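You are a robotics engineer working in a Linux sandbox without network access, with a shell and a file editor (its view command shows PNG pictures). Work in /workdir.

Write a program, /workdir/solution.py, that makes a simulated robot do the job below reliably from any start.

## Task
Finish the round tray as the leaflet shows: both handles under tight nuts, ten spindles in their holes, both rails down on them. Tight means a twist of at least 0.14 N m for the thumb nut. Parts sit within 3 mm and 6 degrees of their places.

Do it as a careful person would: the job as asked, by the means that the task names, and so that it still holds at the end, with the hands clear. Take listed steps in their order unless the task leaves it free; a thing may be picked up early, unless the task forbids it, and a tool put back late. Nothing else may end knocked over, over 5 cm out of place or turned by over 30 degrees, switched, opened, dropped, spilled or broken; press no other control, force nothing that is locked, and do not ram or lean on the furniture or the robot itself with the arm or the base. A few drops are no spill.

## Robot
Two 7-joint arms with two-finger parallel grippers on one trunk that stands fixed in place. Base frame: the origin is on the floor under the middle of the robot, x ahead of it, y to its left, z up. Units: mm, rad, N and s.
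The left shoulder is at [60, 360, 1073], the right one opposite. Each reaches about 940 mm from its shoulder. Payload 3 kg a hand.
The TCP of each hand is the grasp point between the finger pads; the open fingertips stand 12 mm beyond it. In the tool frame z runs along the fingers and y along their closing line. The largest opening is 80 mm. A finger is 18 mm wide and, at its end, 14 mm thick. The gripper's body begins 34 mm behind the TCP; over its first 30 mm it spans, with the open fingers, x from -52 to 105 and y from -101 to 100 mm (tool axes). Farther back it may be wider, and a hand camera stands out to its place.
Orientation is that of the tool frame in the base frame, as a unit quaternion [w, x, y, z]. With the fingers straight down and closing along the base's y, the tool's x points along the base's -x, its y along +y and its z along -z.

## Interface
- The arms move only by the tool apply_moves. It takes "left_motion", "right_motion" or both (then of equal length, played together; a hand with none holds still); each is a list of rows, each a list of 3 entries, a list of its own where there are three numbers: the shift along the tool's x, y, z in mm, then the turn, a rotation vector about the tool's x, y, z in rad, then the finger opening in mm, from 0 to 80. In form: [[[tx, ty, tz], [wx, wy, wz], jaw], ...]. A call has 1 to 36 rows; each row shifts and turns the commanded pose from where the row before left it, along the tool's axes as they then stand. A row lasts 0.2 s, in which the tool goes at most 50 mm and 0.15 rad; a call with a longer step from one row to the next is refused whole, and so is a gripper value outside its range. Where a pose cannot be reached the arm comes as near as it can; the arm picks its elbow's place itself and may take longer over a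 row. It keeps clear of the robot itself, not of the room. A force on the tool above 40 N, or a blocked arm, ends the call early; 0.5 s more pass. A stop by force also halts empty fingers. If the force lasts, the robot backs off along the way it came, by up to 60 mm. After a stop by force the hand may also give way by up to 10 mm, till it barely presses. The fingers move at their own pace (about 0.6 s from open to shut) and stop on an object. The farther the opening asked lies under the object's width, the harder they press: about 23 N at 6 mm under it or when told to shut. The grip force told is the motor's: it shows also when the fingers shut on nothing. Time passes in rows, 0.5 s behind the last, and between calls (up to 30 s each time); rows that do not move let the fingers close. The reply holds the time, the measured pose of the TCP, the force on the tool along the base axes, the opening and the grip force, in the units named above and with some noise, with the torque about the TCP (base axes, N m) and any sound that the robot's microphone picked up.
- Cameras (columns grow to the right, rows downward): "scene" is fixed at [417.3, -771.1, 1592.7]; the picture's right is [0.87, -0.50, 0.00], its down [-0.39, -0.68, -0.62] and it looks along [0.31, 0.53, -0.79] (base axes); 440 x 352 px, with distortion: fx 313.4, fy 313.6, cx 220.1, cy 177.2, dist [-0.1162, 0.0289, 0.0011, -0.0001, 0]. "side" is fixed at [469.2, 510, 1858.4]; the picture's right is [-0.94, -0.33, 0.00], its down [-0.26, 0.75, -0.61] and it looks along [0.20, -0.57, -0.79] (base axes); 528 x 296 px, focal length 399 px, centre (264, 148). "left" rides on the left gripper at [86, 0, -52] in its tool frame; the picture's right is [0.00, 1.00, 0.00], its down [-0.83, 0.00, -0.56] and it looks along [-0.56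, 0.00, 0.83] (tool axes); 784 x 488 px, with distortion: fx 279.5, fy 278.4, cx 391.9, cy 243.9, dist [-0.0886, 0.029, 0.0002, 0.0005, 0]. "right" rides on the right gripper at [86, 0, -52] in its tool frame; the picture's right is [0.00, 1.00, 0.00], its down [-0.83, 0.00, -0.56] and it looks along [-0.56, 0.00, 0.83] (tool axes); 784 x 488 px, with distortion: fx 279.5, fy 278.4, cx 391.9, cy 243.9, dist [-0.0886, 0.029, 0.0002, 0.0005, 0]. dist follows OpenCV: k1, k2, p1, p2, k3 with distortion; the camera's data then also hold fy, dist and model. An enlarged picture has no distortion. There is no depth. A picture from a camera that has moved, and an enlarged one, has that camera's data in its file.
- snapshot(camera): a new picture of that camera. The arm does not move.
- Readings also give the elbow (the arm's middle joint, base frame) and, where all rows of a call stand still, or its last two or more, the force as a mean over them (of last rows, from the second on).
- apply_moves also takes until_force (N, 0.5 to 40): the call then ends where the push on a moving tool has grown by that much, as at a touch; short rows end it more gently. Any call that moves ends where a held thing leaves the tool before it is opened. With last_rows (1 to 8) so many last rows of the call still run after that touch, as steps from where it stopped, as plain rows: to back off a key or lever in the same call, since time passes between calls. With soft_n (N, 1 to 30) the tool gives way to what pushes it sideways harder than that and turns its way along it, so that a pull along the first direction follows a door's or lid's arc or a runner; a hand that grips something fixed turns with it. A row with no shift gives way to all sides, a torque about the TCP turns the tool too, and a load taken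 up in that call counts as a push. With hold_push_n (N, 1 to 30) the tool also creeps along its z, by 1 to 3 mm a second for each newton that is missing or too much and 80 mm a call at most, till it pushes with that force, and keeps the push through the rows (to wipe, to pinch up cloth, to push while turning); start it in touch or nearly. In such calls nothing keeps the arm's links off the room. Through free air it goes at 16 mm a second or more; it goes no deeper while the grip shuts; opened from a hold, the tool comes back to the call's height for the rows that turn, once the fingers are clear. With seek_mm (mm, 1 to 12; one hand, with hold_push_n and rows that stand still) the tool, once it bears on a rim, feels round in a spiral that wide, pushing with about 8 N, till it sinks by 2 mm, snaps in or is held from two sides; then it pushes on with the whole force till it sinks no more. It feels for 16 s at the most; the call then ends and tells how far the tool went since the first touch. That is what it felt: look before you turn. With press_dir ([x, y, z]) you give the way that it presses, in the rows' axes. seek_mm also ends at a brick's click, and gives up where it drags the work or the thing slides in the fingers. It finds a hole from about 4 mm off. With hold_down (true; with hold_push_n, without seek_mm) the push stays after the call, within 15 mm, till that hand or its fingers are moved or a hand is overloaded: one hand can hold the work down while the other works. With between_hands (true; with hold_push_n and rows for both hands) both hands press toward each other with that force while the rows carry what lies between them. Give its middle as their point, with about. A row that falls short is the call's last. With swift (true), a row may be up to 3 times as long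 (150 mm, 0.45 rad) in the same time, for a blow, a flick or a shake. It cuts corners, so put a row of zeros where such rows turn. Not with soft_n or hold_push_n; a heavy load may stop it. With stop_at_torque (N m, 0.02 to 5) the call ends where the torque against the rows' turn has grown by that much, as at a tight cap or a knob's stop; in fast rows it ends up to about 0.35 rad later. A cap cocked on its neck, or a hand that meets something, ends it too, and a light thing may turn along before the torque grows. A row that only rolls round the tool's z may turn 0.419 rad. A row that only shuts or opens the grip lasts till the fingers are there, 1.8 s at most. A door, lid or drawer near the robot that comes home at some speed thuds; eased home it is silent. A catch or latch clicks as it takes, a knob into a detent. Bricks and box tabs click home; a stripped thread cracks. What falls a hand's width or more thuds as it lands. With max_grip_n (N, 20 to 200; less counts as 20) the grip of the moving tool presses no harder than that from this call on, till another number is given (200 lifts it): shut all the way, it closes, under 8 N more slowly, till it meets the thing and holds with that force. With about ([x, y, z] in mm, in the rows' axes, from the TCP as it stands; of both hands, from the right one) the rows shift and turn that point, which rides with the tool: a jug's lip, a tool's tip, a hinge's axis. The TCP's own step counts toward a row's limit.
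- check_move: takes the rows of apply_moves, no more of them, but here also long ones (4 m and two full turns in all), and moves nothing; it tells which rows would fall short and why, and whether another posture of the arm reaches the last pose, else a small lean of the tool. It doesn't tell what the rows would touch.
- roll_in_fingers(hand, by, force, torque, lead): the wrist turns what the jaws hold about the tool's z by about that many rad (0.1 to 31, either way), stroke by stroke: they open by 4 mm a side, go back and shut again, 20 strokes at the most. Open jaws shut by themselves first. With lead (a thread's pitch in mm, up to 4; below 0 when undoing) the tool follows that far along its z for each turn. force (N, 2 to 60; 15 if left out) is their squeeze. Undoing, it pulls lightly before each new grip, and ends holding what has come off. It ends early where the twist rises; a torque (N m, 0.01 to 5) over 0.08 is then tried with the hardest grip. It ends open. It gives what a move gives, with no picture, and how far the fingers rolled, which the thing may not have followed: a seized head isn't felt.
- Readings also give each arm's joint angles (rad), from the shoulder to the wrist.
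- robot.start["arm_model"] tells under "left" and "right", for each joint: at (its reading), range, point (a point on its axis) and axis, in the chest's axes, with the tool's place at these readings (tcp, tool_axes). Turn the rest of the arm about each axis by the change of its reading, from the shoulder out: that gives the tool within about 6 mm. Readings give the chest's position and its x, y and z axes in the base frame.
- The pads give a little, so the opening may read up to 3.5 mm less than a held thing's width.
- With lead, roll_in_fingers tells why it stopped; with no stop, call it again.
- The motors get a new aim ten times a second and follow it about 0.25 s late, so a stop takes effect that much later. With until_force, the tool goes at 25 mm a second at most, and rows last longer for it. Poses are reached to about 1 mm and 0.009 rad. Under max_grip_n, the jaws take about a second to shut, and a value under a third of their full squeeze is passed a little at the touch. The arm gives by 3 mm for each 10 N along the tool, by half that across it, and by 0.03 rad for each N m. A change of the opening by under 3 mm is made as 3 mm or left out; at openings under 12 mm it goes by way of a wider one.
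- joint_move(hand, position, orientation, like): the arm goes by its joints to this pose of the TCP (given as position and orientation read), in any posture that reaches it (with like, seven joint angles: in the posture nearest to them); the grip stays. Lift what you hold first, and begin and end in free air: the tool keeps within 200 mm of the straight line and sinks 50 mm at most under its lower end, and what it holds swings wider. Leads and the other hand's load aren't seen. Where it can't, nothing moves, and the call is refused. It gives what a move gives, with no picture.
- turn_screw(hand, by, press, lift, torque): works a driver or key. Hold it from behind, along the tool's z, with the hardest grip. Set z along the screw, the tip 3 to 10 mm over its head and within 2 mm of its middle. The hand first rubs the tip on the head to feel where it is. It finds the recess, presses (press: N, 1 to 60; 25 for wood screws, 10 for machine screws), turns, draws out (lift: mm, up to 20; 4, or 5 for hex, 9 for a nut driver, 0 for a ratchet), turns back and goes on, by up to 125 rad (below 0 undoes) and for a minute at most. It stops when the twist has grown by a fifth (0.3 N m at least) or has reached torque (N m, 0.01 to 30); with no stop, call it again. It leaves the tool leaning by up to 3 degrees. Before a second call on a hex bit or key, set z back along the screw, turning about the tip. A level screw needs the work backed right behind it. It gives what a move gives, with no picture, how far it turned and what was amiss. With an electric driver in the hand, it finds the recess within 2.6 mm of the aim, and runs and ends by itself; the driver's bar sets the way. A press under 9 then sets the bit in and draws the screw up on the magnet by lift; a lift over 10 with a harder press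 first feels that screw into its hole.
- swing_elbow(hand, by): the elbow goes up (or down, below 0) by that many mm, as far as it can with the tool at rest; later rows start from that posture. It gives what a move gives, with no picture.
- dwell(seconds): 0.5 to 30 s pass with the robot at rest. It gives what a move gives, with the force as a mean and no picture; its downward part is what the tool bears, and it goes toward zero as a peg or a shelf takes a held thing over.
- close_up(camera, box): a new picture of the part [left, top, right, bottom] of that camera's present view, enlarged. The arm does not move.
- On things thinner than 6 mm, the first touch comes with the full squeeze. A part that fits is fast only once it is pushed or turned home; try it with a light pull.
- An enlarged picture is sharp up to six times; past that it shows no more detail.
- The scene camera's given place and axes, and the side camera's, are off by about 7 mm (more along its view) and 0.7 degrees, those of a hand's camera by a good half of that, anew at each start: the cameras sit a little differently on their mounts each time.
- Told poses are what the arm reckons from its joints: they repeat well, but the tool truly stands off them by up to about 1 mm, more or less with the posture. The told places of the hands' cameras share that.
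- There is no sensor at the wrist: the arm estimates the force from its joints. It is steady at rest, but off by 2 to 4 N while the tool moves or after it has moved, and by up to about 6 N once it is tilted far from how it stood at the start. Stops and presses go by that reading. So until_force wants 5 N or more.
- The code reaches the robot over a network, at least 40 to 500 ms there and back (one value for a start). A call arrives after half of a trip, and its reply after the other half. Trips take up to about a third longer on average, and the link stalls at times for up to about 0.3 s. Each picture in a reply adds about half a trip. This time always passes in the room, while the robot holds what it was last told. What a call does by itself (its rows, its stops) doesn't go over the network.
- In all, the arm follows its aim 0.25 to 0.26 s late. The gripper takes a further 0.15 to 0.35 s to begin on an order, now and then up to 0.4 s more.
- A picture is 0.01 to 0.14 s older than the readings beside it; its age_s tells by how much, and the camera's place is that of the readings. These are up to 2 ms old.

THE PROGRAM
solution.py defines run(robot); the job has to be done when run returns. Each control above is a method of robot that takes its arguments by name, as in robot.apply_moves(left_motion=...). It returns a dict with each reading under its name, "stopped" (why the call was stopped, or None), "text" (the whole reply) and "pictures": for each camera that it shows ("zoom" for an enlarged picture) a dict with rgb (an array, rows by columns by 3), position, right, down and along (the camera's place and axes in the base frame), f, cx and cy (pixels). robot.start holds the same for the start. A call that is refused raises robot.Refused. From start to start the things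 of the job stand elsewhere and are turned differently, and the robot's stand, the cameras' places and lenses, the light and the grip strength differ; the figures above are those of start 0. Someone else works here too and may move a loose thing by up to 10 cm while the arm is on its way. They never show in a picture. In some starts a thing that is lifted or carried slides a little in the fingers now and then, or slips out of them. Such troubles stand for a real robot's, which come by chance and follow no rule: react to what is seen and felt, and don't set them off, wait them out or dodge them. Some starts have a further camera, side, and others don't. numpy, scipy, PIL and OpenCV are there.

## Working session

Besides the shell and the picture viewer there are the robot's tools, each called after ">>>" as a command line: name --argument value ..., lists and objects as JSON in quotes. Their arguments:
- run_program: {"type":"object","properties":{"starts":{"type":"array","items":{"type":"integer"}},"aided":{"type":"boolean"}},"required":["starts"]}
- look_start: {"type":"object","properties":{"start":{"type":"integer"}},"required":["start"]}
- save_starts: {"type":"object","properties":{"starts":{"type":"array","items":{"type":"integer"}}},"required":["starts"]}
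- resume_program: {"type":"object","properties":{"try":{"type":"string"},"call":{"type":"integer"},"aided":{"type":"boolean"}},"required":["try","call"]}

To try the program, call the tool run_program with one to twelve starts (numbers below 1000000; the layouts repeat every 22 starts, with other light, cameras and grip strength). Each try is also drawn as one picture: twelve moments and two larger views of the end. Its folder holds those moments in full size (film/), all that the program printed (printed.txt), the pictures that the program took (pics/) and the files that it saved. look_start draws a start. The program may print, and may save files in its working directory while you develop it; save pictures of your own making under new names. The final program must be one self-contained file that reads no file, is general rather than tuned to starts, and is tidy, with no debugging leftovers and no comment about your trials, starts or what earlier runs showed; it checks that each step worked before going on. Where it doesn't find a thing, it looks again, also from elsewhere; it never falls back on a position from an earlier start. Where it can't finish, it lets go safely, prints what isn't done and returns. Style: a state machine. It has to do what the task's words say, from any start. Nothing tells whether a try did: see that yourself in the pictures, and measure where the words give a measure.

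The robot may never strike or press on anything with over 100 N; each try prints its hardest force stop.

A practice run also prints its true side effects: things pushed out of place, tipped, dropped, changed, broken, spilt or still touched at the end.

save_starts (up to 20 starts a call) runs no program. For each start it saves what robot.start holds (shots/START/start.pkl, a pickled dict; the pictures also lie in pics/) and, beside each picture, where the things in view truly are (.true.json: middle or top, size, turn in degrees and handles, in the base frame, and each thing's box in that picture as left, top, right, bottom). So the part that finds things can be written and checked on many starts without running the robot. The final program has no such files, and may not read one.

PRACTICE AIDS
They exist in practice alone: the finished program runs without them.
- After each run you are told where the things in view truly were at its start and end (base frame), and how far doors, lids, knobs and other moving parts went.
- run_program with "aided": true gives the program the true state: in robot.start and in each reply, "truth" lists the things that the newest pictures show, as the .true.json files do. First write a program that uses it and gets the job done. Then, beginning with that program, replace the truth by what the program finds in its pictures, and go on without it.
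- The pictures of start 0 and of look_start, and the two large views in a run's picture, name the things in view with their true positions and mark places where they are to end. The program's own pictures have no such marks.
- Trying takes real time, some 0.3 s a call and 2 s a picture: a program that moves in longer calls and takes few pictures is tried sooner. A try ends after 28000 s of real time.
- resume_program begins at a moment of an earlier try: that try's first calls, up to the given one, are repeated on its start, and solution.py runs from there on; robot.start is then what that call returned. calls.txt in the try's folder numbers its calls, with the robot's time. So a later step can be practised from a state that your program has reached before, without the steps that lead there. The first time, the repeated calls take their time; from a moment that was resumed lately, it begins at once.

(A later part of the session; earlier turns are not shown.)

>>> run_program --starts '[29,30,31,32,33,34,37,42]' --aided true

```text
start 29: the program ran to its end; ended at 84 s after 35 calls; force stops 0; side effects: none; picture: runs/039_start29/film.png
truly, at the start (base frame, mm): rose tray board middle [762.0, -270.0, 747.0], turned -92.0 degrees; spindle middle [867.0, 103.0, 758.0], turned -91.0 degrees; spindle middle [866.0, 38.0, 758.0], turned -91.0 degrees; spindle middle [865.0, -27.0, 758.0], turned -91.0 degrees; spindle middle [812.0, 103.0, 758.0], turned -91.0 degrees; spindle middle [811.0, 38.0, 758.0], turned -91.0 degrees; spindle middle [810.0, -27.0, 758.0], turned -91.0 degrees; spindle middle [757.0, 104.0, 758.0], turned -91.0 degrees; spindle middle [756.0, 39.0, 758.0], turned -91.0 degrees; spindle middle [755.0, -26.0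, 758.0], turned -91.0 degrees; spindle middle [702.0, 105.0, 758.0], turned -91.0 degrees; curved rail middle [757.0, -505.0, 736.0], turned 4.0 degrees; bow handle middle [765.0, -612.0, 748.0], turned -86.0 degrees; curved rail middle [761.0, -557.0, 736.0], turned 4.0 degrees; bow handle middle [768.0, -657.0, 748.0], turned -86.0 degrees; thumb nut middle [649.0, 115.0, 739.0], turned -1.0 degrees
truly, at the end (base frame, mm): rose tray board middle [762.0, -270.0, 747.0], turned -92.0 degrees; spindle middle [867.0, 103.0, 758.0], turned -91.0 degrees; spindle middle [866.0, 38.0, 758.0], turned -91.0 degrees; spindle middle [865.0, -27.0, 758.0], turned -91.0 degrees; spindle middle [812.0, 103.0, 758.0], turned -91.0 degrees; spindle middle [811.0, 38.0, 758.0], turned -91.0 degrees; spindle middle [810.0, -27.0, 758.0], turned -91.0 degrees; spindle middle [757.0, 104.0, 758.0], turned -91.0 degrees; spindle middle [756.0, 39.0, 758.0], turned -91.0 degrees; spindle middle [755.0, -26.0, 758.0], turned -91.0 degrees; spindle middle [702.0, 105.0, 758.0], turned -91.0 degrees; curved rail middle [757.0, -505.0, 736.0], turned 4.0 degrees; bow handle middle [765.0, -612.0, 748.0], turned -86.0 degrees; curved rail middle [761.0, -557.0, 736.0], turned 4.0 degrees; bow handle middle [768.0, -657.0, 748.0], turned -86.0 degrees; thumb nut middle [649.0, 115.0, 739.0], turned -1.0 degrees
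~~~~~~~~~~~~^^
  File "solution.py", line 1004, in note_boards
    self.holder = np.vstack([board_under(spindles, (25, 30), self.table + HOLDER),
                             ~~~~~~~~~~~^^^^^^^^^^^^^^^^^^^^^^^^^^^^^^^^^^^^^^^^^
  File "solution.py", line 477, in board_under
    middle, size, degrees = cv2.minAreaRect(np.float32(points)[:, :2])
                            ~~~~~~~~~~~~~~~^^^^^^^^^^^^^^^^^^^^^^^^^^^
cv2.error: OpenCV(4.12.0) /io/opencv/modules/imgproc/src/convhull.cpp:143: error: (-215:Assertion failed) total >= 0 && (depth == CV_32F || depth == CV_32S) in function 'convexHull'

start 30: the program ran to its end; ended at 77 s after 35 calls; force stops 0; side effects: none; picture: runs/039_start30/film.png
truly, at the start (base frame, mm): rose tray board middle [768.0, -271.0, 747.0], turned -92.0 degrees; spindle middle [866.0, 98.0, 758.0], turned -87.0 degrees; spindle middle [869.0, 34.0, 758.0], turned -87.0 degrees; spindle middle [872.0, -31.0, 758.0], turned -87.0 degrees; spindle middle [811.0, 96.0, 758.0], turned -87.0 degrees; spindle middle [814.0, 31.0, 758.0], turned -87.0 degrees; spindle middle [817.0, -34.0, 758.0], turned -87.0 degrees; spindle middle [756.0, 93.0, 758.0], turned -87.0 degrees; spindle middle [759.0, 28.0, 758.0], turned -87.0 degrees; spindle middle [762.0, -37.0, 758.0], turned -87.0 degrees; spindle middle [701.0, 91.0, 758.0], turned -87.0 degrees; curved rail middle [779.0, -500.0, 736.0], turned -1.0 degrees; bow handle middle [777.0, -608.0, 748.0], turned -91.0 degrees; curved rail middle [778.0, -552.0, 736.0], turned -1.0 degrees; bow handle middle [777.0, -653.0, 748.0], turned -91.0 degrees; thumb nut middle [648.0, 98.0, 739.0], turned 3.0 degrees
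truly, at the end (base frame, mm): rose tray board middle [768.0, -271.0, 747.0], turned -92.0 degrees; spindle middle [866.0, 98.0, 758.0], turned -87.0 degrees; spindle middle [869.0, 34.0, 758.0], turned -87.0 degrees; spindle middle [872.0, -31.0, 758.0], turned -87.0 degrees; spindle middle [811.0, 96.0, 758.0], turned -87.0 degrees; spindle middle [814.0, 31.0, 758.0], turned -87.0 degrees; spindle middle [817.0, -34.0, 758.0], turned -87.0 degrees; spindle middle [756.0, 93.0, 758.0], turned -87.0 degrees; spindle middle [759.0, 28.0, 758.0], turned -87.0 degrees; spindle middle [762.0, -37.0, 758.0], turned -87.0 degrees; spindle middle [701.0, 91.0, 758.0], turned -87.0 degrees; curved rail middle [779.0, -500.0, 736.0], turned -1.0 degrees; bow handle middle [777.0, -608.0, 748.0], turned -91.0 degrees; curved rail middle [778.0, -552.0, 736.0], turned -1.0 degrees; bow handle middle [777.0, -653.0, 748.0], turned -91.0 degrees; thumb nut middle [648.0, 98.0, 739.0], turned 3.0 degrees
~~~~~~~~~~~~^^
  File "solution.py", line 1004, in note_boards
    self.holder = np.vstack([board_under(spindles, (25, 30), self.table + HOLDER),
                             ~~~~~~~~~~~^^^^^^^^^^^^^^^^^^^^^^^^^^^^^^^^^^^^^^^^^
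  File "solution.py", line 477, in board_under
    middle, size, degrees = cv2.minAreaRect(np.float32(points)[:, :2])
                            ~~~~~~~~~~~~~~~^^^^^^^^^^^^^^^^^^^^^^^^^^^
cv2.error: OpenCV(4.12.0) /io/opencv/modules/imgproc/src/convhull.cpp:143: error: (-215:Assertion failed) total >= 0 && (depth == CV_32F || depth == CV_32S) in function 'convexHull'

start 31: the program ran to its end; ended at 73 s after 35 calls; force stops 0; side effects: none; picture: runs/039_start31/film.png
truly, at the start (base frame, mm): rose tray board middle [747.0, -255.0, 747.0], turned -91.0 degrees; spindle middle [870.0, 100.0, 758.0], turned -90.0 degrees; spindle middle [870.0, 35.0, 758.0], turned -90.0 degrees; spindle middle [870.0, -30.0, 758.0], turned -90.0 degrees; spindle middle [815.0, 100.0, 758.0], turned -90.0 degrees; spindle middle [815.0, 35.0, 758.0], turned -90.0 degrees; spindle middle [815.0, -30.0, 758.0], turned -90.0 degrees; spindle middle [760.0, 100.0, 758.0], turned -90.0 degrees; spindle middle [760.0, 35.0, 758.0], turned -90.0 degrees; spindle middle [760.0, -30.0, 758.0], turned -90.0 degrees; spindle middle [705.0, 100.0, 758.0], turned -90.0 degrees; curved rail middle [760.0, -493.0, 736.0], turned 6.0 degrees; bow handle middle [772.0, -600.0, 748.0], turned -84.0 degrees; curved rail middle [766.0, -545.0, 736.0], turned 6.0 degrees; bow handle middle [776.0, -645.0, 748.0], turned -84.0 degrees; thumb nut middle [652.0, 110.0, 739.0], turned 0.0 degrees
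truly, at the end (base frame, mm): rose tray board middle [747.0, -255.0, 747.0], turned -91.0 degrees; spindle middle [870.0, 100.0, 758.0], turned -90.0 degrees; spindle middle [870.0, 35.0, 758.0], turned -90.0 degrees; spindle middle [870.0, -30.0, 758.0], turned -90.0 degrees; spindle middle [815.0, 100.0, 758.0], turned -90.0 degrees; spindle middle [815.0, 35.0, 758.0], turned -90.0 degrees; spindle middle [815.0, -30.0, 758.0], turned -90.0 degrees; spindle middle [760.0, 100.0, 758.0], turned -90.0 degrees; spindle middle [760.0, 35.0, 758.0], turned -90.0 degrees; spindle middle [760.0, -30.0, 758.0], turned -90.0 degrees; spindle middle [705.0, 100.0, 758.0], turned -90.0 degrees; curved rail middle [760.0, -493.0, 736.0], turned 6.0 degrees; bow handle middle [772.0, -600.0, 748.0], turned -84.0 degrees; curved rail middle [766.0, -545.0, 736.0], turned 6.0 degrees; bow handle middle [776.0, -645.0, 748.0], turned -84.0 degrees; thumb nut middle [652.0, 110.0, 739.0], turned 0.0 degrees
~~~~~~~~~~~~^^
  File "solution.py", line 1004, in note_boards
    self.holder = np.vstack([board_under(spindles, (25, 30), self.table + HOLDER),
                             ~~~~~~~~~~~^^^^^^^^^^^^^^^^^^^^^^^^^^^^^^^^^^^^^^^^^
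  File "solution.py", line 477, in board_under
    middle, size, degrees = cv2.minAreaRect(np.float32(points)[:, :2])
                            ~~~~~~~~~~~~~~~^^^^^^^^^^^^^^^^^^^^^^^^^^^
cv2.error: OpenCV(4.12.0) /io/opencv/modules/imgproc/src/convhull.cpp:143: error: (-215:Assertion failed) total >= 0 && (depth == CV_32F || depth == CV_32S) in function 'convexHull'

start 32: the program ran to its end; ended at 77 s after 35 calls; force stops 0; side effects: none; picture: runs/039_start32/film.png
truly, at the start (base frame, mm): rose tray board middle [768.0, -259.0, 747.0], turned -87.0 degrees; spindle middle [870.0, 100.0, 758.0], turned -90.0 degrees; spindle middle [870.0, 35.0, 758.0], turned -90.0 degrees; spindle middle [870.0, -30.0, 758.0], turned -90.0 degrees; spindle middle [815.0, 100.0, 758.0], turned -90.0 degrees; spindle middle [815.0, 35.0, 758.0], turned -90.0 degrees; spindle middle [815.0, -30.0, 758.0], turned -90.0 degrees; spindle middle [760.0, 100.0, 758.0], turned -90.0 degrees; spindle middle [760.0, 35.0, 758.0], turned -90.0 degrees; spindle middle [760.0, -30.0, 758.0], turned -90.0 degrees; spindle middle [705.0, 100.0, 758.0], turned -90.0 degrees; curved rail middle [756.0, -494.0, 736.0], turned -2.0 degrees; bow handle middle [752.0, -601.0, 748.0], turned -92.0 degrees; curved rail middle [754.0, -546.0, 736.0], turned -2.0 degrees; bow handle middle [750.0, -646.0, 748.0], turned -92.0 degrees; thumb nut middle [652.0, 110.0, 739.0], turned 0.0 degrees
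truly, at the end (base frame, mm): rose tray board middle [768.0, -259.0, 747.0], turned -87.0 degrees; spindle middle [870.0, 100.0, 758.0], turned -90.0 degrees; spindle middle [870.0, 35.0, 758.0], turned -90.0 degrees; spindle middle [870.0, -30.0, 758.0], turned -90.0 degrees; spindle middle [815.0, 100.0, 758.0], turned -90.0 degrees; spindle middle [815.0, 35.0, 758.0], turned -90.0 degrees; spindle middle [815.0, -30.0, 758.0], turned -90.0 degrees; spindle middle [760.0, 100.0, 758.0], turned -90.0 degrees; spindle middle [760.0, 35.0, 758.0], turned -90.0 degrees; spindle middle [760.0, -30.0, 758.0], turned -90.0 degrees; spindle middle [705.0, 100.0, 758.0], turned -90.0 degrees; curved rail middle [756.0, -494.0, 736.0], turned -2.0 degrees; bow handle middle [752.0, -601.0, 748.0], turned -92.0 degrees; curved rail middle [754.0, -546.0, 736.0], turned -2.0 degrees; bow handle middle [750.0, -646.0, 748.0], turned -92.0 degrees; thumb nut middle [652.0, 110.0, 739.0], turned 0.0 degrees
~~~~~~~~~~~~^^
  File "solution.py", line 1004, in note_boards
    self.holder = np.vstack([board_under(spindles, (25, 30), self.table + HOLDER),
                             ~~~~~~~~~~~^^^^^^^^^^^^^^^^^^^^^^^^^^^^^^^^^^^^^^^^^
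  File "solution.py", line 477, in board_under
    middle, size, degrees = cv2.minAreaRect(np.float32(points)[:, :2])
                            ~~~~~~~~~~~~~~~^^^^^^^^^^^^^^^^^^^^^^^^^^^
cv2.error: OpenCV(4.12.0) /io/opencv/modules/imgproc/src/convhull.cpp:143: error: (-215:Assertion failed) total >= 0 && (depth == CV_32F || depth == CV_32S) in function 'convexHull'

start 33: the program ran to its end; ended at 87 s after 35 calls; force stops 0; side effects: none; picture: runs/039_start33/film.png
truly, at the start (base frame, mm): rose tray board middle [745.0, -261.0, 747.0], turned -93.0 degrees; spindle middle [870.0, 100.0, 758.0], turned -90.0 degrees; spindle middle [870.0, 35.0, 758.0], turned -90.0 degrees; spindle middle [870.0, -30.0, 758.0], turned -90.0 degrees; spindle middle [815.0, 100.0, 758.0], turned -90.0 degrees; spindle middle [815.0, 35.0, 758.0], turned -90.0 degrees; spindle middle [815.0, -30.0, 758.0], turned -90.0 degrees; spindle middle [760.0, 100.0, 758.0], turned -90.0 degrees; spindle middle [760.0, 35.0, 758.0], turned -90.0 degrees; spindle middle [760.0, -30.0, 758.0], turned -90.0 degrees; spindle middle [705.0, 100.0, 758.0], turned -90.0 degrees; curved rail middle [761.0, -493.0, 736.0], turned 1.0 degrees; bow handle middle [763.0, -601.0, 748.0], turned -89.0 degrees; curved rail middle [762.0, -545.0, 736.0], turned 1.0 degrees; bow handle middle [765.0, -646.0, 748.0], turned -89.0 degrees; thumb nut middle [652.0, 110.0, 739.0], turned 0.0 degrees
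truly, at the end (base frame, mm): rose tray board middle [745.0, -261.0, 747.0], turned -93.0 degrees; spindle middle [870.0, 100.0, 758.0], turned -90.0 degrees; spindle middle [870.0, 35.0, 758.0], turned -90.0 degrees; spindle middle [870.0, -30.0, 758.0], turned -90.0 degrees; spindle middle [815.0, 100.0, 758.0], turned -90.0 degrees; spindle middle [815.0, 35.0, 758.0], turned -90.0 degrees; spindle middle [815.0, -30.0, 758.0], turned -90.0 degrees; spindle middle [760.0, 100.0, 758.0], turned -90.0 degrees; spindle middle [760.0, 35.0, 758.0], turned -90.0 degrees; spindle middle [760.0, -30.0, 758.0], turned -90.0 degrees; spindle middle [705.0, 100.0, 758.0], turned -90.0 degrees; curved rail middle [761.0, -493.0, 736.0], turned 1.0 degrees; bow handle middle [763.0, -601.0, 748.0], turned -89.0 degrees; curved rail middle [762.0, -545.0, 736.0], turned 1.0 degrees; bow handle middle [765.0, -646.0, 748.0], turned -89.0 degrees; thumb nut middle [652.0, 110.0, 739.0], turned 0.0 degrees
~~~~~~~~~~~~^^
  File "solution.py", line 1004, in note_boards
    self.holder = np.vstack([board_under(spindles, (25, 30), self.table + HOLDER),
                             ~~~~~~~~~~~^^^^^^^^^^^^^^^^^^^^^^^^^^^^^^^^^^^^^^^^^
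  File "solution.py", line 477, in board_under
    middle, size, degrees = cv2.minAreaRect(np.float32(points)[:, :2])
                            ~~~~~~~~~~~~~~~^^^^^^^^^^^^^^^^^^^^^^^^^^^
cv2.error: OpenCV(4.12.0) /io/opencv/modules/imgproc/src/convhull.cpp:143: error: (-215:Assertion failed) total >= 0 && (depth == CV_32F || depth == CV_32S) in function 'convexHull'

start 34: the program ran to its end; ended at 75 s after 35 calls; force stops 0; side effects: none; picture: runs/039_start34/film.png
truly, at the start (base frame, mm): rose tray board middle [762.0, -266.0, 747.0], turned -85.0 degrees; spindle middle [870.0, 100.0, 758.0], turned -90.0 degrees; spindle middle [870.0, 35.0, 758.0], turned -90.0 degrees; spindle middle [870.0, -30.0, 758.0], turned -90.0 degrees; spindle middle [815.0, 100.0, 758.0], turned -90.0 degrees; spindle middle [815.0, 35.0, 758.0], turned -90.0 degrees; spindle middle [815.0, -30.0, 758.0], turned -90.0 degrees; spindle middle [760.0, 100.0, 758.0], turned -90.0 degrees; spindle middle [760.0, 35.0, 758.0], turned -90.0 degrees; spindle middle [760.0, -30.0, 758.0], turned -90.0 degrees; spindle middle [705.0, 100.0, 758.0], turned -90.0 degrees; curved rail middle [741.0, -502.0, 736.0], turned 2.0 degrees; bow handle middle [744.0, -609.0, 748.0], turned -88.0 degrees; curved rail middle [743.0, -554.0, 736.0], turned 2.0 degrees; bow handle middle [745.0, -654.0, 748.0], turned -88.0 degrees; thumb nut middle [652.0, 110.0, 739.0], turned 0.0 degrees
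truly, at the end (base frame, mm): rose tray board middle [762.0, -266.0, 747.0], turned -85.0 degrees; spindle middle [870.0, 100.0, 758.0], turned -90.0 degrees; spindle middle [870.0, 35.0, 758.0], turned -90.0 degrees; spindle middle [870.0, -30.0, 758.0], turned -90.0 degrees; spindle middle [815.0, 100.0, 758.0], turned -90.0 degrees; spindle middle [815.0, 35.0, 758.0], turned -90.0 degrees; spindle middle [815.0, -30.0, 758.0], turned -90.0 degrees; spindle middle [760.0, 100.0, 758.0], turned -90.0 degrees; spindle middle [760.0, 35.0, 758.0], turned -90.0 degrees; spindle middle [760.0, -30.0, 758.0], turned -90.0 degrees; spindle middle [705.0, 100.0, 758.0], turned -90.0 degrees; curved rail middle [741.0, -502.0, 736.0], turned 2.0 degrees; bow handle middle [744.0, -609.0, 748.0], turned -88.0 degrees; curved rail middle [743.0, -554.0, 736.0], turned 2.0 degrees; bow handle middle [745.0, -654.0, 748.0], turned -88.0 degrees; thumb nut middle [652.0, 110.0, 739.0], turned 0.0 degrees
~~~~~~~~~~~~^^
  File "solution.py", line 1004, in note_boards
    self.holder = np.vstack([board_under(spindles, (25, 30), self.table + HOLDER),
                             ~~~~~~~~~~~^^^^^^^^^^^^^^^^^^^^^^^^^^^^^^^^^^^^^^^^^
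  File "solution.py", line 477, in board_under
    middle, size, degrees = cv2.minAreaRect(np.float32(points)[:, :2])
                            ~~~~~~~~~~~~~~~^^^^^^^^^^^^^^^^^^^^^^^^^^^
cv2.error: OpenCV(4.12.0) /io/opencv/modules/imgproc/src/convhull.cpp:143: error: (-215:Assertion failed) total >= 0 && (depth == CV_32F || depth == CV_32S) in function 'convexHull'

start 37: the program ran to its end; ended at 80 s after 35 calls; force stops 0; side effects: none; picture: runs/039_start37/film.png
truly, at the start (base frame, mm): rose tray board middle [765.0, -274.0, 747.0], turned -91.0 degrees; spindle middle [870.0, 100.0, 758.0], turned -90.0 degrees; spindle middle [870.0, 35.0, 758.0], turned -90.0 degrees; spindle middle [870.0, -30.0, 758.0], turned -90.0 degrees; spindle middle [815.0, 100.0, 758.0], turned -90.0 degrees; spindle middle [815.0, 35.0, 758.0], turned -90.0 degrees; spindle middle [815.0, -30.0, 758.0], turned -90.0 degrees; spindle middle [760.0, 100.0, 758.0], turned -90.0 degrees; spindle middle [760.0, 35.0, 758.0], turned -90.0 degrees; spindle middle [760.0, -30.0, 758.0], turned -90.0 degrees; spindle middle [705.0, 100.0, 758.0], turned -90.0 degrees; curved rail middle [765.0, -501.0, 736.0], turned 1.0 degrees; bow handle middle [767.0, -609.0, 748.0], turned -89.0 degrees; curved rail middle [766.0, -553.0, 736.0], turned 1.0 degrees; bow handle middle [768.0, -654.0, 748.0], turned -89.0 degrees; thumb nut middle [652.0, 110.0, 739.0], turned 0.0 degrees
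truly, at the end (base frame, mm): rose tray board middle [765.0, -274.0, 747.0], turned -91.0 degrees; spindle middle [870.0, 100.0, 758.0], turned -90.0 degrees; spindle middle [870.0, 35.0, 758.0], turned -90.0 degrees; spindle middle [870.0, -30.0, 758.0], turned -90.0 degrees; spindle middle [815.0, 100.0, 758.0], turned -90.0 degrees; spindle middle [815.0, 35.0, 758.0], turned -90.0 degrees; spindle middle [815.0, -30.0, 758.0], turned -90.0 degrees; spindle middle [760.0, 100.0, 758.0], turned -90.0 degrees; spindle middle [760.0, 35.0, 758.0], turned -90.0 degrees; spindle middle [760.0, -30.0, 758.0], turned -90.0 degrees; spindle middle [705.0, 100.0, 758.0], turned -90.0 degrees; curved rail middle [765.0, -501.0, 736.0], turned 1.0 degrees; bow handle middle [767.0, -609.0, 748.0], turned -89.0 degrees; curved rail middle [766.0, -553.0, 736.0], turned 1.0 degrees; bow handle middle [768.0, -654.0, 748.0], turned -89.0 degrees; thumb nut middle [652.0, 110.0, 739.0], turned 0.0 degrees
~~~~~~~~~~~~^^
  File "solution.py", line 1004, in note_boards
    self.holder = np.vstack([board_under(spindles, (25, 30), self.table + HOLDER),
                             ~~~~~~~~~~~^^^^^^^^^^^^^^^^^^^^^^^^^^^^^^^^^^^^^^^^^
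  File "solution.py", line 477, in board_under
    middle, size, degrees = cv2.minAreaRect(np.float32(points)[:, :2])
                            ~~~~~~~~~~~~~~~^^^^^^^^^^^^^^^^^^^^^^^^^^^
cv2.error: OpenCV(4.12.0) /io/opencv/modules/imgproc/src/convhull.cpp:143: error: (-215:Assertion failed) total >= 0 && (depth == CV_32F || depth == CV_32S) in function 'convexHull'

start 42: the program ran to its end; ended at 80 s after 35 calls; force stops 0; side effects: none; picture: runs/039_start42/film.png
truly, at the start (base frame, mm): rose tray board middle [765.0, -265.0, 747.0], turned -90.0 degrees; spindle middle [874.0, 97.0, 758.0], turned -95.0 degrees; spindle middle [868.0, 32.0, 758.0], turned -95.0 degrees; spindle middle [861.0, -33.0, 758.0], turned -95.0 degrees; spindle middle [819.0, 102.0, 758.0], turned -95.0 degrees; spindle middle [813.0, 37.0, 758.0], turned -95.0 degrees; spindle middle [807.0, -28.0, 758.0], turned -95.0 degrees; spindle middle [764.0, 107.0, 758.0], turned -95.0 degrees; spindle middle [758.0, 42.0, 758.0], turned -95.0 degrees; spindle middle [752.0, -22.0, 758.0], turned -95.0 degrees; spindle middle [709.0, 112.0, 758.0], turned -95.0 degrees; curved rail middle [792.0, -497.0, 736.0], turned -4.0 degrees; bow handle middle [786.0, -605.0, 748.0], turned -94.0 degrees; curved rail middle [789.0, -549.0, 736.0], turned -4.0 degrees; bow handle middle [783.0, -650.0, 748.0], turned -94.0 degrees; thumb nut middle [658.0, 127.0, 739.0], turned -5.0 degrees
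truly, at the end (base frame, mm): rose tray board middle [765.0, -265.0, 747.0], turned -90.0 degrees; spindle middle [874.0, 97.0, 758.0], turned -95.0 degrees; spindle middle [868.0, 32.0, 758.0], turned -95.0 degrees; spindle middle [861.0, -33.0, 758.0], turned -95.0 degrees; spindle middle [819.0, 102.0, 758.0], turned -95.0 degrees; spindle middle [813.0, 37.0, 758.0], turned -95.0 degrees; spindle middle [807.0, -28.0, 758.0], turned -95.0 degrees; spindle middle [764.0, 107.0, 758.0], turned -95.0 degrees; spindle middle [758.0, 42.0, 758.0], turned -95.0 degrees; spindle middle [752.0, -22.0, 758.0], turned -95.0 degrees; spindle middle [709.0, 112.0, 758.0], turned -95.0 degrees; curved rail middle [792.0, -497.0, 736.0], turned -4.0 degrees; bow handle middle [786.0, -605.0, 748.0], turned -94.0 degrees; curved rail middle [789.0, -549.0, 736.0], turned -4.0 degrees; bow handle middle [783.0, -650.0, 748.0], turned -94.0 degrees; thumb nut middle [658.0, 127.0, 739.0], turned -5.0 degrees
~~~~~~~~~~~~^^
  File "solution.py", line 1004, in note_boards
    self.holder = np.vstack([board_under(spindles, (25, 30), self.table + HOLDER),
                             ~~~~~~~~~~~^^^^^^^^^^^^^^^^^^^^^^^^^^^^^^^^^^^^^^^^^
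  File "solution.py", line 477, in board_under
    middle, size, degrees = cv2.minAreaRect(np.float32(points)[:, :2])
                            ~~~~~~~~~~~~~~~^^^^^^^^^^^^^^^^^^^^^^^^^^^
cv2.error: OpenCV(4.12.0) /io/opencv/modules/imgproc/src/convhull.cpp:143: error: (-215:Assertion failed) total >= 0 && (depth == CV_32F || depth == CV_32S) in function 'convexHull'
```

```bash
cd /workdir/dev; ls; ls src; wc -l src/*; cat src/1_geometry.py src/2_vision.py
```

```text
base.py
build.py
cam.py
debug.py
ed.py
exp.py
geo1.py
geo2.py
lg.sh
off.py
ovs.py
p1.py
p2.py
p3.py
shapes.py
sheet.py
src
src_037
st.sh
vis.py
1_geometry.py
2_vision.py
3_parts.py
4_arm.py
5_job.py
   88 src/1_geometry.py
  220 src/2_vision.py
  186 src/3_parts.py
  135 src/4_arm.py
  652 src/5_job.py
 1281 total
"""Finishes the round tray in the leaflet's order: handles, nuts, far spindles and rail, near spindles and rail.

The right arm does the work and sees with its hand camera; the left arm keeps out of the way.
Poses are 4 x 4 matrices in the base frame unless said otherwise. Units are mm, rad and N.
"""
from dataclasses import dataclass
from enum import Enum, auto
from itertools import product

import cv2
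import numpy as np
from numpy.linalg import inv, norm
from scipy.spatial.transform import Rotation

# ---------------------------------------------------------------- geometry

SHOULDER = np.array([60.0, -360.0, 1073.0])
FINGERS_DOWN = np.diag([-1.0, 1.0, -1.0])
UP = np.array([0.0, 0.0, 1.0])


def turn(vector):
    return Rotation.from_rotvec(vector).as_matrix()


def pose(rotation, position=(0, 0, 0)):
    out = np.eye(4)
    out[:3, :3], out[:3, 3] = rotation, position
    return out


def flat(x, y, z, yaw=0.0):
    return pose(turn([0, 0, yaw]), (x, y, z))


def nudge(six):
    """The pose given by a shift and a rotation vector."""
    return pose(turn(six[3:]), six[:3])


def offset(start, end):
    """The shift and the rotation vector that lead from one pose to another, in the axes of the first."""
    step = inv(start) @ end
    return np.concatenate([step[:3, 3], Rotation.from_matrix(step[:3, :3]).as_rotvec()])


def carry(frame, points):
    return np.asarray(points, float) @ frame[:3, :3].T + frame[:3, 3]


def raised(frame, height):
    return flat(0, 0, height) @ frame


def heading(frame):
    return np.arctan2(frame[1, 0], frame[0, 0])


def bearing(point):
    """The direction in which a point lies from the right shoulder."""
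    return np.arctan2(point[1] - SHOULDER[1], point[0] - SHOULDER[0])


def tool_at(position, yaw, lean=(0, 0)):
    """Fingers down, turned by yaw, then leaning so that they point along the level vector lean."""
    return pose(turn([lean[1], -lean[0], 0]) @ turn([0, 0, yaw]) @ FINGERS_DOWN, position)


def yaw_and_lean(tool):
    """The inverse of tool_at, with the yaw counted so that the wrist need not pass its stop."""
    along = tool[:3, 2]
    level = max(np.hypot(along[0], along[1]), 1e-9)
    lean = along[:2] / level * np.arctan2(level, -along[2])
    yaw = heading(turn([-lean[1], lean[0], 0]) @ tool[:3, :3] @ FINGERS_DOWN)
    stop = bearing(tool[:3, 3]) - 2.3
    return stop + (yaw - stop) % (2 * np.pi), lean


def ring(radius, z=0.0, count=32, centre=(0, 0)):
    angles = np.arange(count) * 2 * np.pi / count
    return np.column_stack([centre[0] + radius * np.cos(angles), centre[1] + radius * np.sin(angles),
                            np.full(count, float(z))])


def block(xs, ys, zs):
    return np.array(list(product(xs, ys, zs)), float)


# ---------------------------------------------------------------- seeing

CAMERA = pose(turn([0, -np.arcsin(0.5626), 0]) @ turn([0, 0, np.pi / 2]), (86.5, 0, -52.15))


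class Shape:
    """Convex solids and level rims. Each has a tone: the mix of red, green and blue that falls at its outline.

    A solid with no tone only hides what is behind it."""

    def __init__(self, solids=(), rims=()):
        self.solids, self.rims = list(solids), list(rims)

    def clouds(self, where):
        return [carry(where, cloud) for cloud, _ in self.solids]


def finger_clouds(opening):
    """The fingers as convex solids in the tool's axes."""
    half, clouds = opening / 2, []
    for side in (1, -1):
        clouds.append(block((-10, 10), (side * (half - 0.3), side * (half + 15)), (-11, 11.5)))
        clouds.append(np.vstack([block((-10, 10), (side * (half + 6), side * (half + 16)), (-8,)),
                                 block((-12, 12), (side * (half + 12), side * (half + 28)), (-28, -45))]))
    return clouds


class View:
    """A picture of the hand camera. The mount tells how the camera truly sits, against its told place."""

    def __init__(self, picture, mount, opening):
        u, _, vt = np.linalg.svd(np.column_stack([picture[axis] for axis in ('right', 'down', 'along')]))
        self.told = pose(u @ vt, picture['position'])
        self.tool = self.told @ inv(CAMERA)
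        self.focal = np.array([picture['f'], picture.get('fy', picture['f'])])
        self.centre = np.array([picture['cx'], picture['cy']])
        self.dist = np.array(picture.get('dist', np.zeros(5)), float)
        self.rgb = np.asarray(picture['rgb'], np.float32)
        self.fingers = [carry(self.tool, cloud) for cloud in finger_clouds(opening)]
        self.remount(mount)

    def remount(self, mount):
        self.mount = mount
        self.inward = inv(self.told @ nudge(mount))

    def depth(self, points):
        return carry(self.inward, points)[..., 2]

    def project(self, points):
        inside = carry(self.inward, points)
        x, y = (np.clip(inside[..., k] / np.maximum(inside[..., 2], 1.0), -8, 8) for k in (0, 1))
        k1, k2, p1, p2, k3 = self.dist
        r2 = np.minimum(x * x + y * y, 4.0)
        gain = 1 + r2 * (k1 + r2 * (k2 + r2 * k3))
        bent = np.stack([x * gain + 2 * p1 * x * y + p2 * (r2 + 2 * x * x),
                         y * gain + 2 * p2 * x * y + p1 * (r2 + 2 * y * y)], -1)
        return bent * self.focal + self.centre

    def clear_of(self, clouds, margin):
        """A mask that is 1 where none of the convex clouds shows, nor the picture's border."""
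        mask = np.zeros(self.rgb.shape[:2], np.uint8)
        mask[3:-3, 3:-3] = 1
        for cloud in clouds:
            cv2.fillConvexPoly(mask, cv2.convexHull((self.project(cloud) * 16).astype(np.int32)), 0, shift=4)
        return cv2.erode(mask, np.ones((2 * margin + 1,) * 2, np.uint8))


def sample(image, pixels, way=cv2.INTER_LINEAR):
    pixels = np.atleast_2d(pixels[..., 0]).astype(np.float32), np.atleast_2d(pixels[..., 1]).astype(np.float32)
    return cv2.remap(image, *pixels, way, borderMode=cv2.BORDER_CONSTANT)


def lit(mask, pixels):
    return sample(mask, pixels, cv2.INTER_NEAREST)[0] > 0 if len(pixels) else np.zeros(0, bool)


def outline(view, shape, where, spacing=4.0):
    """The points of a shape that lie on its outline in a view, with the outline's normals and tones there."""
    clouds, pieces = shape.clouds(where), []
    beside = view.clear_of(clouds, 0)
    for (cloud, tone), placed in zip(shape.solids, clouds):
        if tone is None:
            continue
        pixels = view.project(placed)
        order = cv2.convexHull(pixels.astype(np.float32), returnPoints=False).ravel()
        sides = pixels[np.roll(order, -1)] - pixels[order]
        lengths = np.maximum(norm(sides, axis=1), 1e-9)
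        ends = np.cumsum(lengths)
        marks = np.arange(spacing / 2, min(ends[-1], 4000), spacing)
        side = np.searchsorted(ends, marks)
        share = ((ends[side] - marks) / lengths[side])[:, None]
        points = cloud[order[side]] * share + cloud[np.roll(order, -1)[side]] * (1 - share)
        normals = sides[side, ::-1] * (1, -1) / lengths[side, None]
        pieces.append((points, normals, tone, lit(beside, view.project(carry(where, points)) + 1.5 * normals)))
    if shape.rims:
        level = shape.rims[0][0][0, 2]
        bare = view.clear_of([c for (own, _), c in zip(shape.solids, clouds) if own[:, 2].min() > level - 0.5], 1)
    for loop, tone in shape.rims:
        pixels = view.project(carry(where, loop))
        along = np.roll(pixels, -1, 0) - np.roll(pixels, 1, 0)
        normals = along[:, ::-1] * (1, -1) / np.maximum(norm(along, axis=1), 1e-9)[:, None]
        pieces.append((loop, normals * np.sign(((pixels - pixels.mean(0)) * normals).sum()), tone, lit(bare, pixels)))
    return [np.vstack(column) for column in zip(*[(points[keep], normals[keep], np.tile(tone, (keep.sum(), 1)))
                                                  for points, normals, tone, keep in pieces])]


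def edges(view, pixels, normals, tones, reach):
    """How far along each normal the edge lies at which the tone falls, and whether there is one."""
    step = max(0.4, reach / 16)
    half = int(np.ceil(reach / step)) + 3
    offsets = np.arange(-half, half + 1) * step
    across = normals[:, ::-1] * (1, -1)
    lines = pixels[:, None] + offsets[None, :, None] * normals[:, None]
    last = np.array(view.rgb.shape[1::-1]) - 2.5
    colour = sum(sample(view.rgb, np.clip(lines + shift * across[:, None], 1.5, last), cv2.INTER_CUBIC)
                 for shift in (-1, 0, 1)) / 3
    level = (colour * tones[:, None]).sum(2)
    fall = (level[:, :-4] + level[:, 1:-3] - level[:, 3:-1] - level[:, 4:]) / (6 * step)
    offsets = offsets[2:-2]
    peak = (fall[:, 1:-1] >= fall[:, :-2]) & (fall[:, 1:-1] > fall[:, 2:])
    merit = peak * fall[:, 1:-1] * (1 - 0.5 * (offsets[1:-1] / (reach + step)) ** 2)
    best, rows = merit.argmax(1) + 1, np.arange(len(pixels))
    before, top, after = (fall[rows, best + k] for k in (-1, 0, 1))
    between = np.clip(0.5 * (before - after) / np.minimum(before - 2 * top + after, -1e-6), -1, 1)
    return offsets[best] + step * between, merit.max(1) > 0.6 + 0.012 * colour.mean(2).max(1)


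def fit(views, shape, guess, spread, reach=3.0, hiders=(), about=None, play=None):
    """Moves the guess till the shape's outline lies on the edges, which are sought within reach mm at first.

    The spread tells how far it may shift along and turn about the axes of the pose about (else: level axes).
    With play, the views' mount is moved too. Returns the pose and the share of the outline that is borne out."""
    about = flat(*guess[:3, 3]) if about is None else about
    local = inv(about) @ guess
    spread = np.maximum(np.concatenate([spread, () if play is None else play]), 1e-6)
    change, share, mount = np.zeros(len(spread)), 0.0, views[0].mount
    masks = [view.clear_of([*view.fingers, *hiders], 2) for view in views]

    def placed(values):
        if play is not None:
            for view in views:
                view.remount(mount + values[6:])
        return about @ nudge(values[:6]) @ local

    def misses(values):
        where = placed(values)
        return np.concatenate([(view.project(carry(where, points)) * normals).sum(1) - edge
                               for view, points, normals, edge in seen])

    for span in [*np.geomspace(reach, 0.6, 6), 0.6]:
        where, seen, found, width = placed(change), [], [], []
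        for view, mask in zip(views, masks):
            points, normals, tones = outline(view, shape, where)
            pixels, depths = view.project(carry(where, points)), view.depth(carry(where, points))
            keep = lit(mask, pixels) & (depths > 20)
            if keep.sum() >= 6:
                band = max(span * view.focal[0] / np.median(depths[keep]), 1.5)
                offsets, clear = edges(view, pixels[keep], normals[keep], tones[keep], band)
                seen.append((view, points[keep], normals[keep], (pixels * normals).sum(1)[keep] + offsets))
                found.append(clear)
                width.append(np.full(len(clear), band))
        if not seen:
            return guess, 0.0
        found, width, miss = np.concatenate(found), np.concatenate(width), misses(change)
        slope = np.column_stack([(misses(change + 1e-4 * unit) - miss) / 1e-4 for unit in np.eye(len(change))])
        step = np.zeros(len(change))
        for softness in (1.0, 0.5, 0.3, 0.3):
            weight = found / (1 + ((miss + slope @ step) / (softness * width)) ** 2) ** 2 / (0.8 * width) ** 2
            step = np.linalg.solve(slope.T @ (slope * weight[:, None]) + np.diag(spread ** -2.0),
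                                   -slope.T @ (weight * miss) - change / spread ** 2)
        change = change + step
        share = float(np.mean(found & (abs(miss + slope @ step) < 0.6 * width)))
    return placed(change), share


class Cuts:
    """Level cuts through the room round a point, each telling how much the views show of a tint there."""

    def __init__(self, views, tint, middle, half, pitch):
        self.pitch, self.made = pitch, {}
        steps = np.arange(-half, half + pitch, pitch)
        self.grid = np.stack(np.meshgrid(middle[0] + steps, middle[1] + steps, indexing='ij'), -1)
        self.sources = [(view, tint(view.rgb).astype(np.float32), view.clear_of(view.fingers, 3)) for view in views]

    def cut(self, z):
        z = 2 * round(z / 2)
        if z not in self.made:
            points = np.dstack([self.grid, np.full(self.grid.shape[:2], z)])
            total, weights = 0.0, 0.0
            for view, image, mask in self.sources:
                pixels, rays = view.project(points), points - view.told[:3, 3]
                steep = np.clip(-rays[..., 2] / norm(rays, axis=-1) - 0.45, 0, 0.3)
                weight = sample(mask, pixels, cv2.INTER_NEAREST) * steep
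                total, weights = total + weight * sample(image, pixels), weights + weight
            self.made[z] = (total / np.maximum(weights, 0.15)).astype(np.float32)
        return self.made[z]

    def mean_at(self, points):
        """For each place of the grid, the mean tint at these points, whose x and y count from that place."""
        size, total = len(self.grid), np.zeros(self.grid.shape[:2], np.float32)
        for x, y, z in points:
            i, j = round(x / self.pitch), round(y / self.pitch)
            total[max(-i, 0):size - max(i, 0), max(-j, 0):size - max(j, 0)] += \
                self.cut(z)[max(i, 0):size - max(-i, 0), max(j, 0):size - max(-j, 0)]
        return total / len(points)

    def matches(self, stencils, least, apart):
        """The places where a stencil fits, best first. A stencil is a pose, points within it and points round it."""
        best, which = np.zeros(self.grid.shape[:2], np.float32), np.zeros(self.grid.shape[:2], int)
        for index, (frame, within, around) in enumerate(stencils):
            score = self.mean_at(carry(frame, within)) - self.mean_at(carry(frame, around))
            which[score > best] = index
            best = np.maximum(best, score)
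        smooth = cv2.GaussianBlur(best, (0, 0), 1.5) * (best > least)
        while smooth.any():
            spot = np.unravel_index(smooth.argmax(), best.shape)
            yield flat(*self.grid[spot], 0) @ stencils[which[spot]][0], best[spot]
            smooth[norm(self.grid - self.grid[spot], axis=-1) < apart] = 0
```

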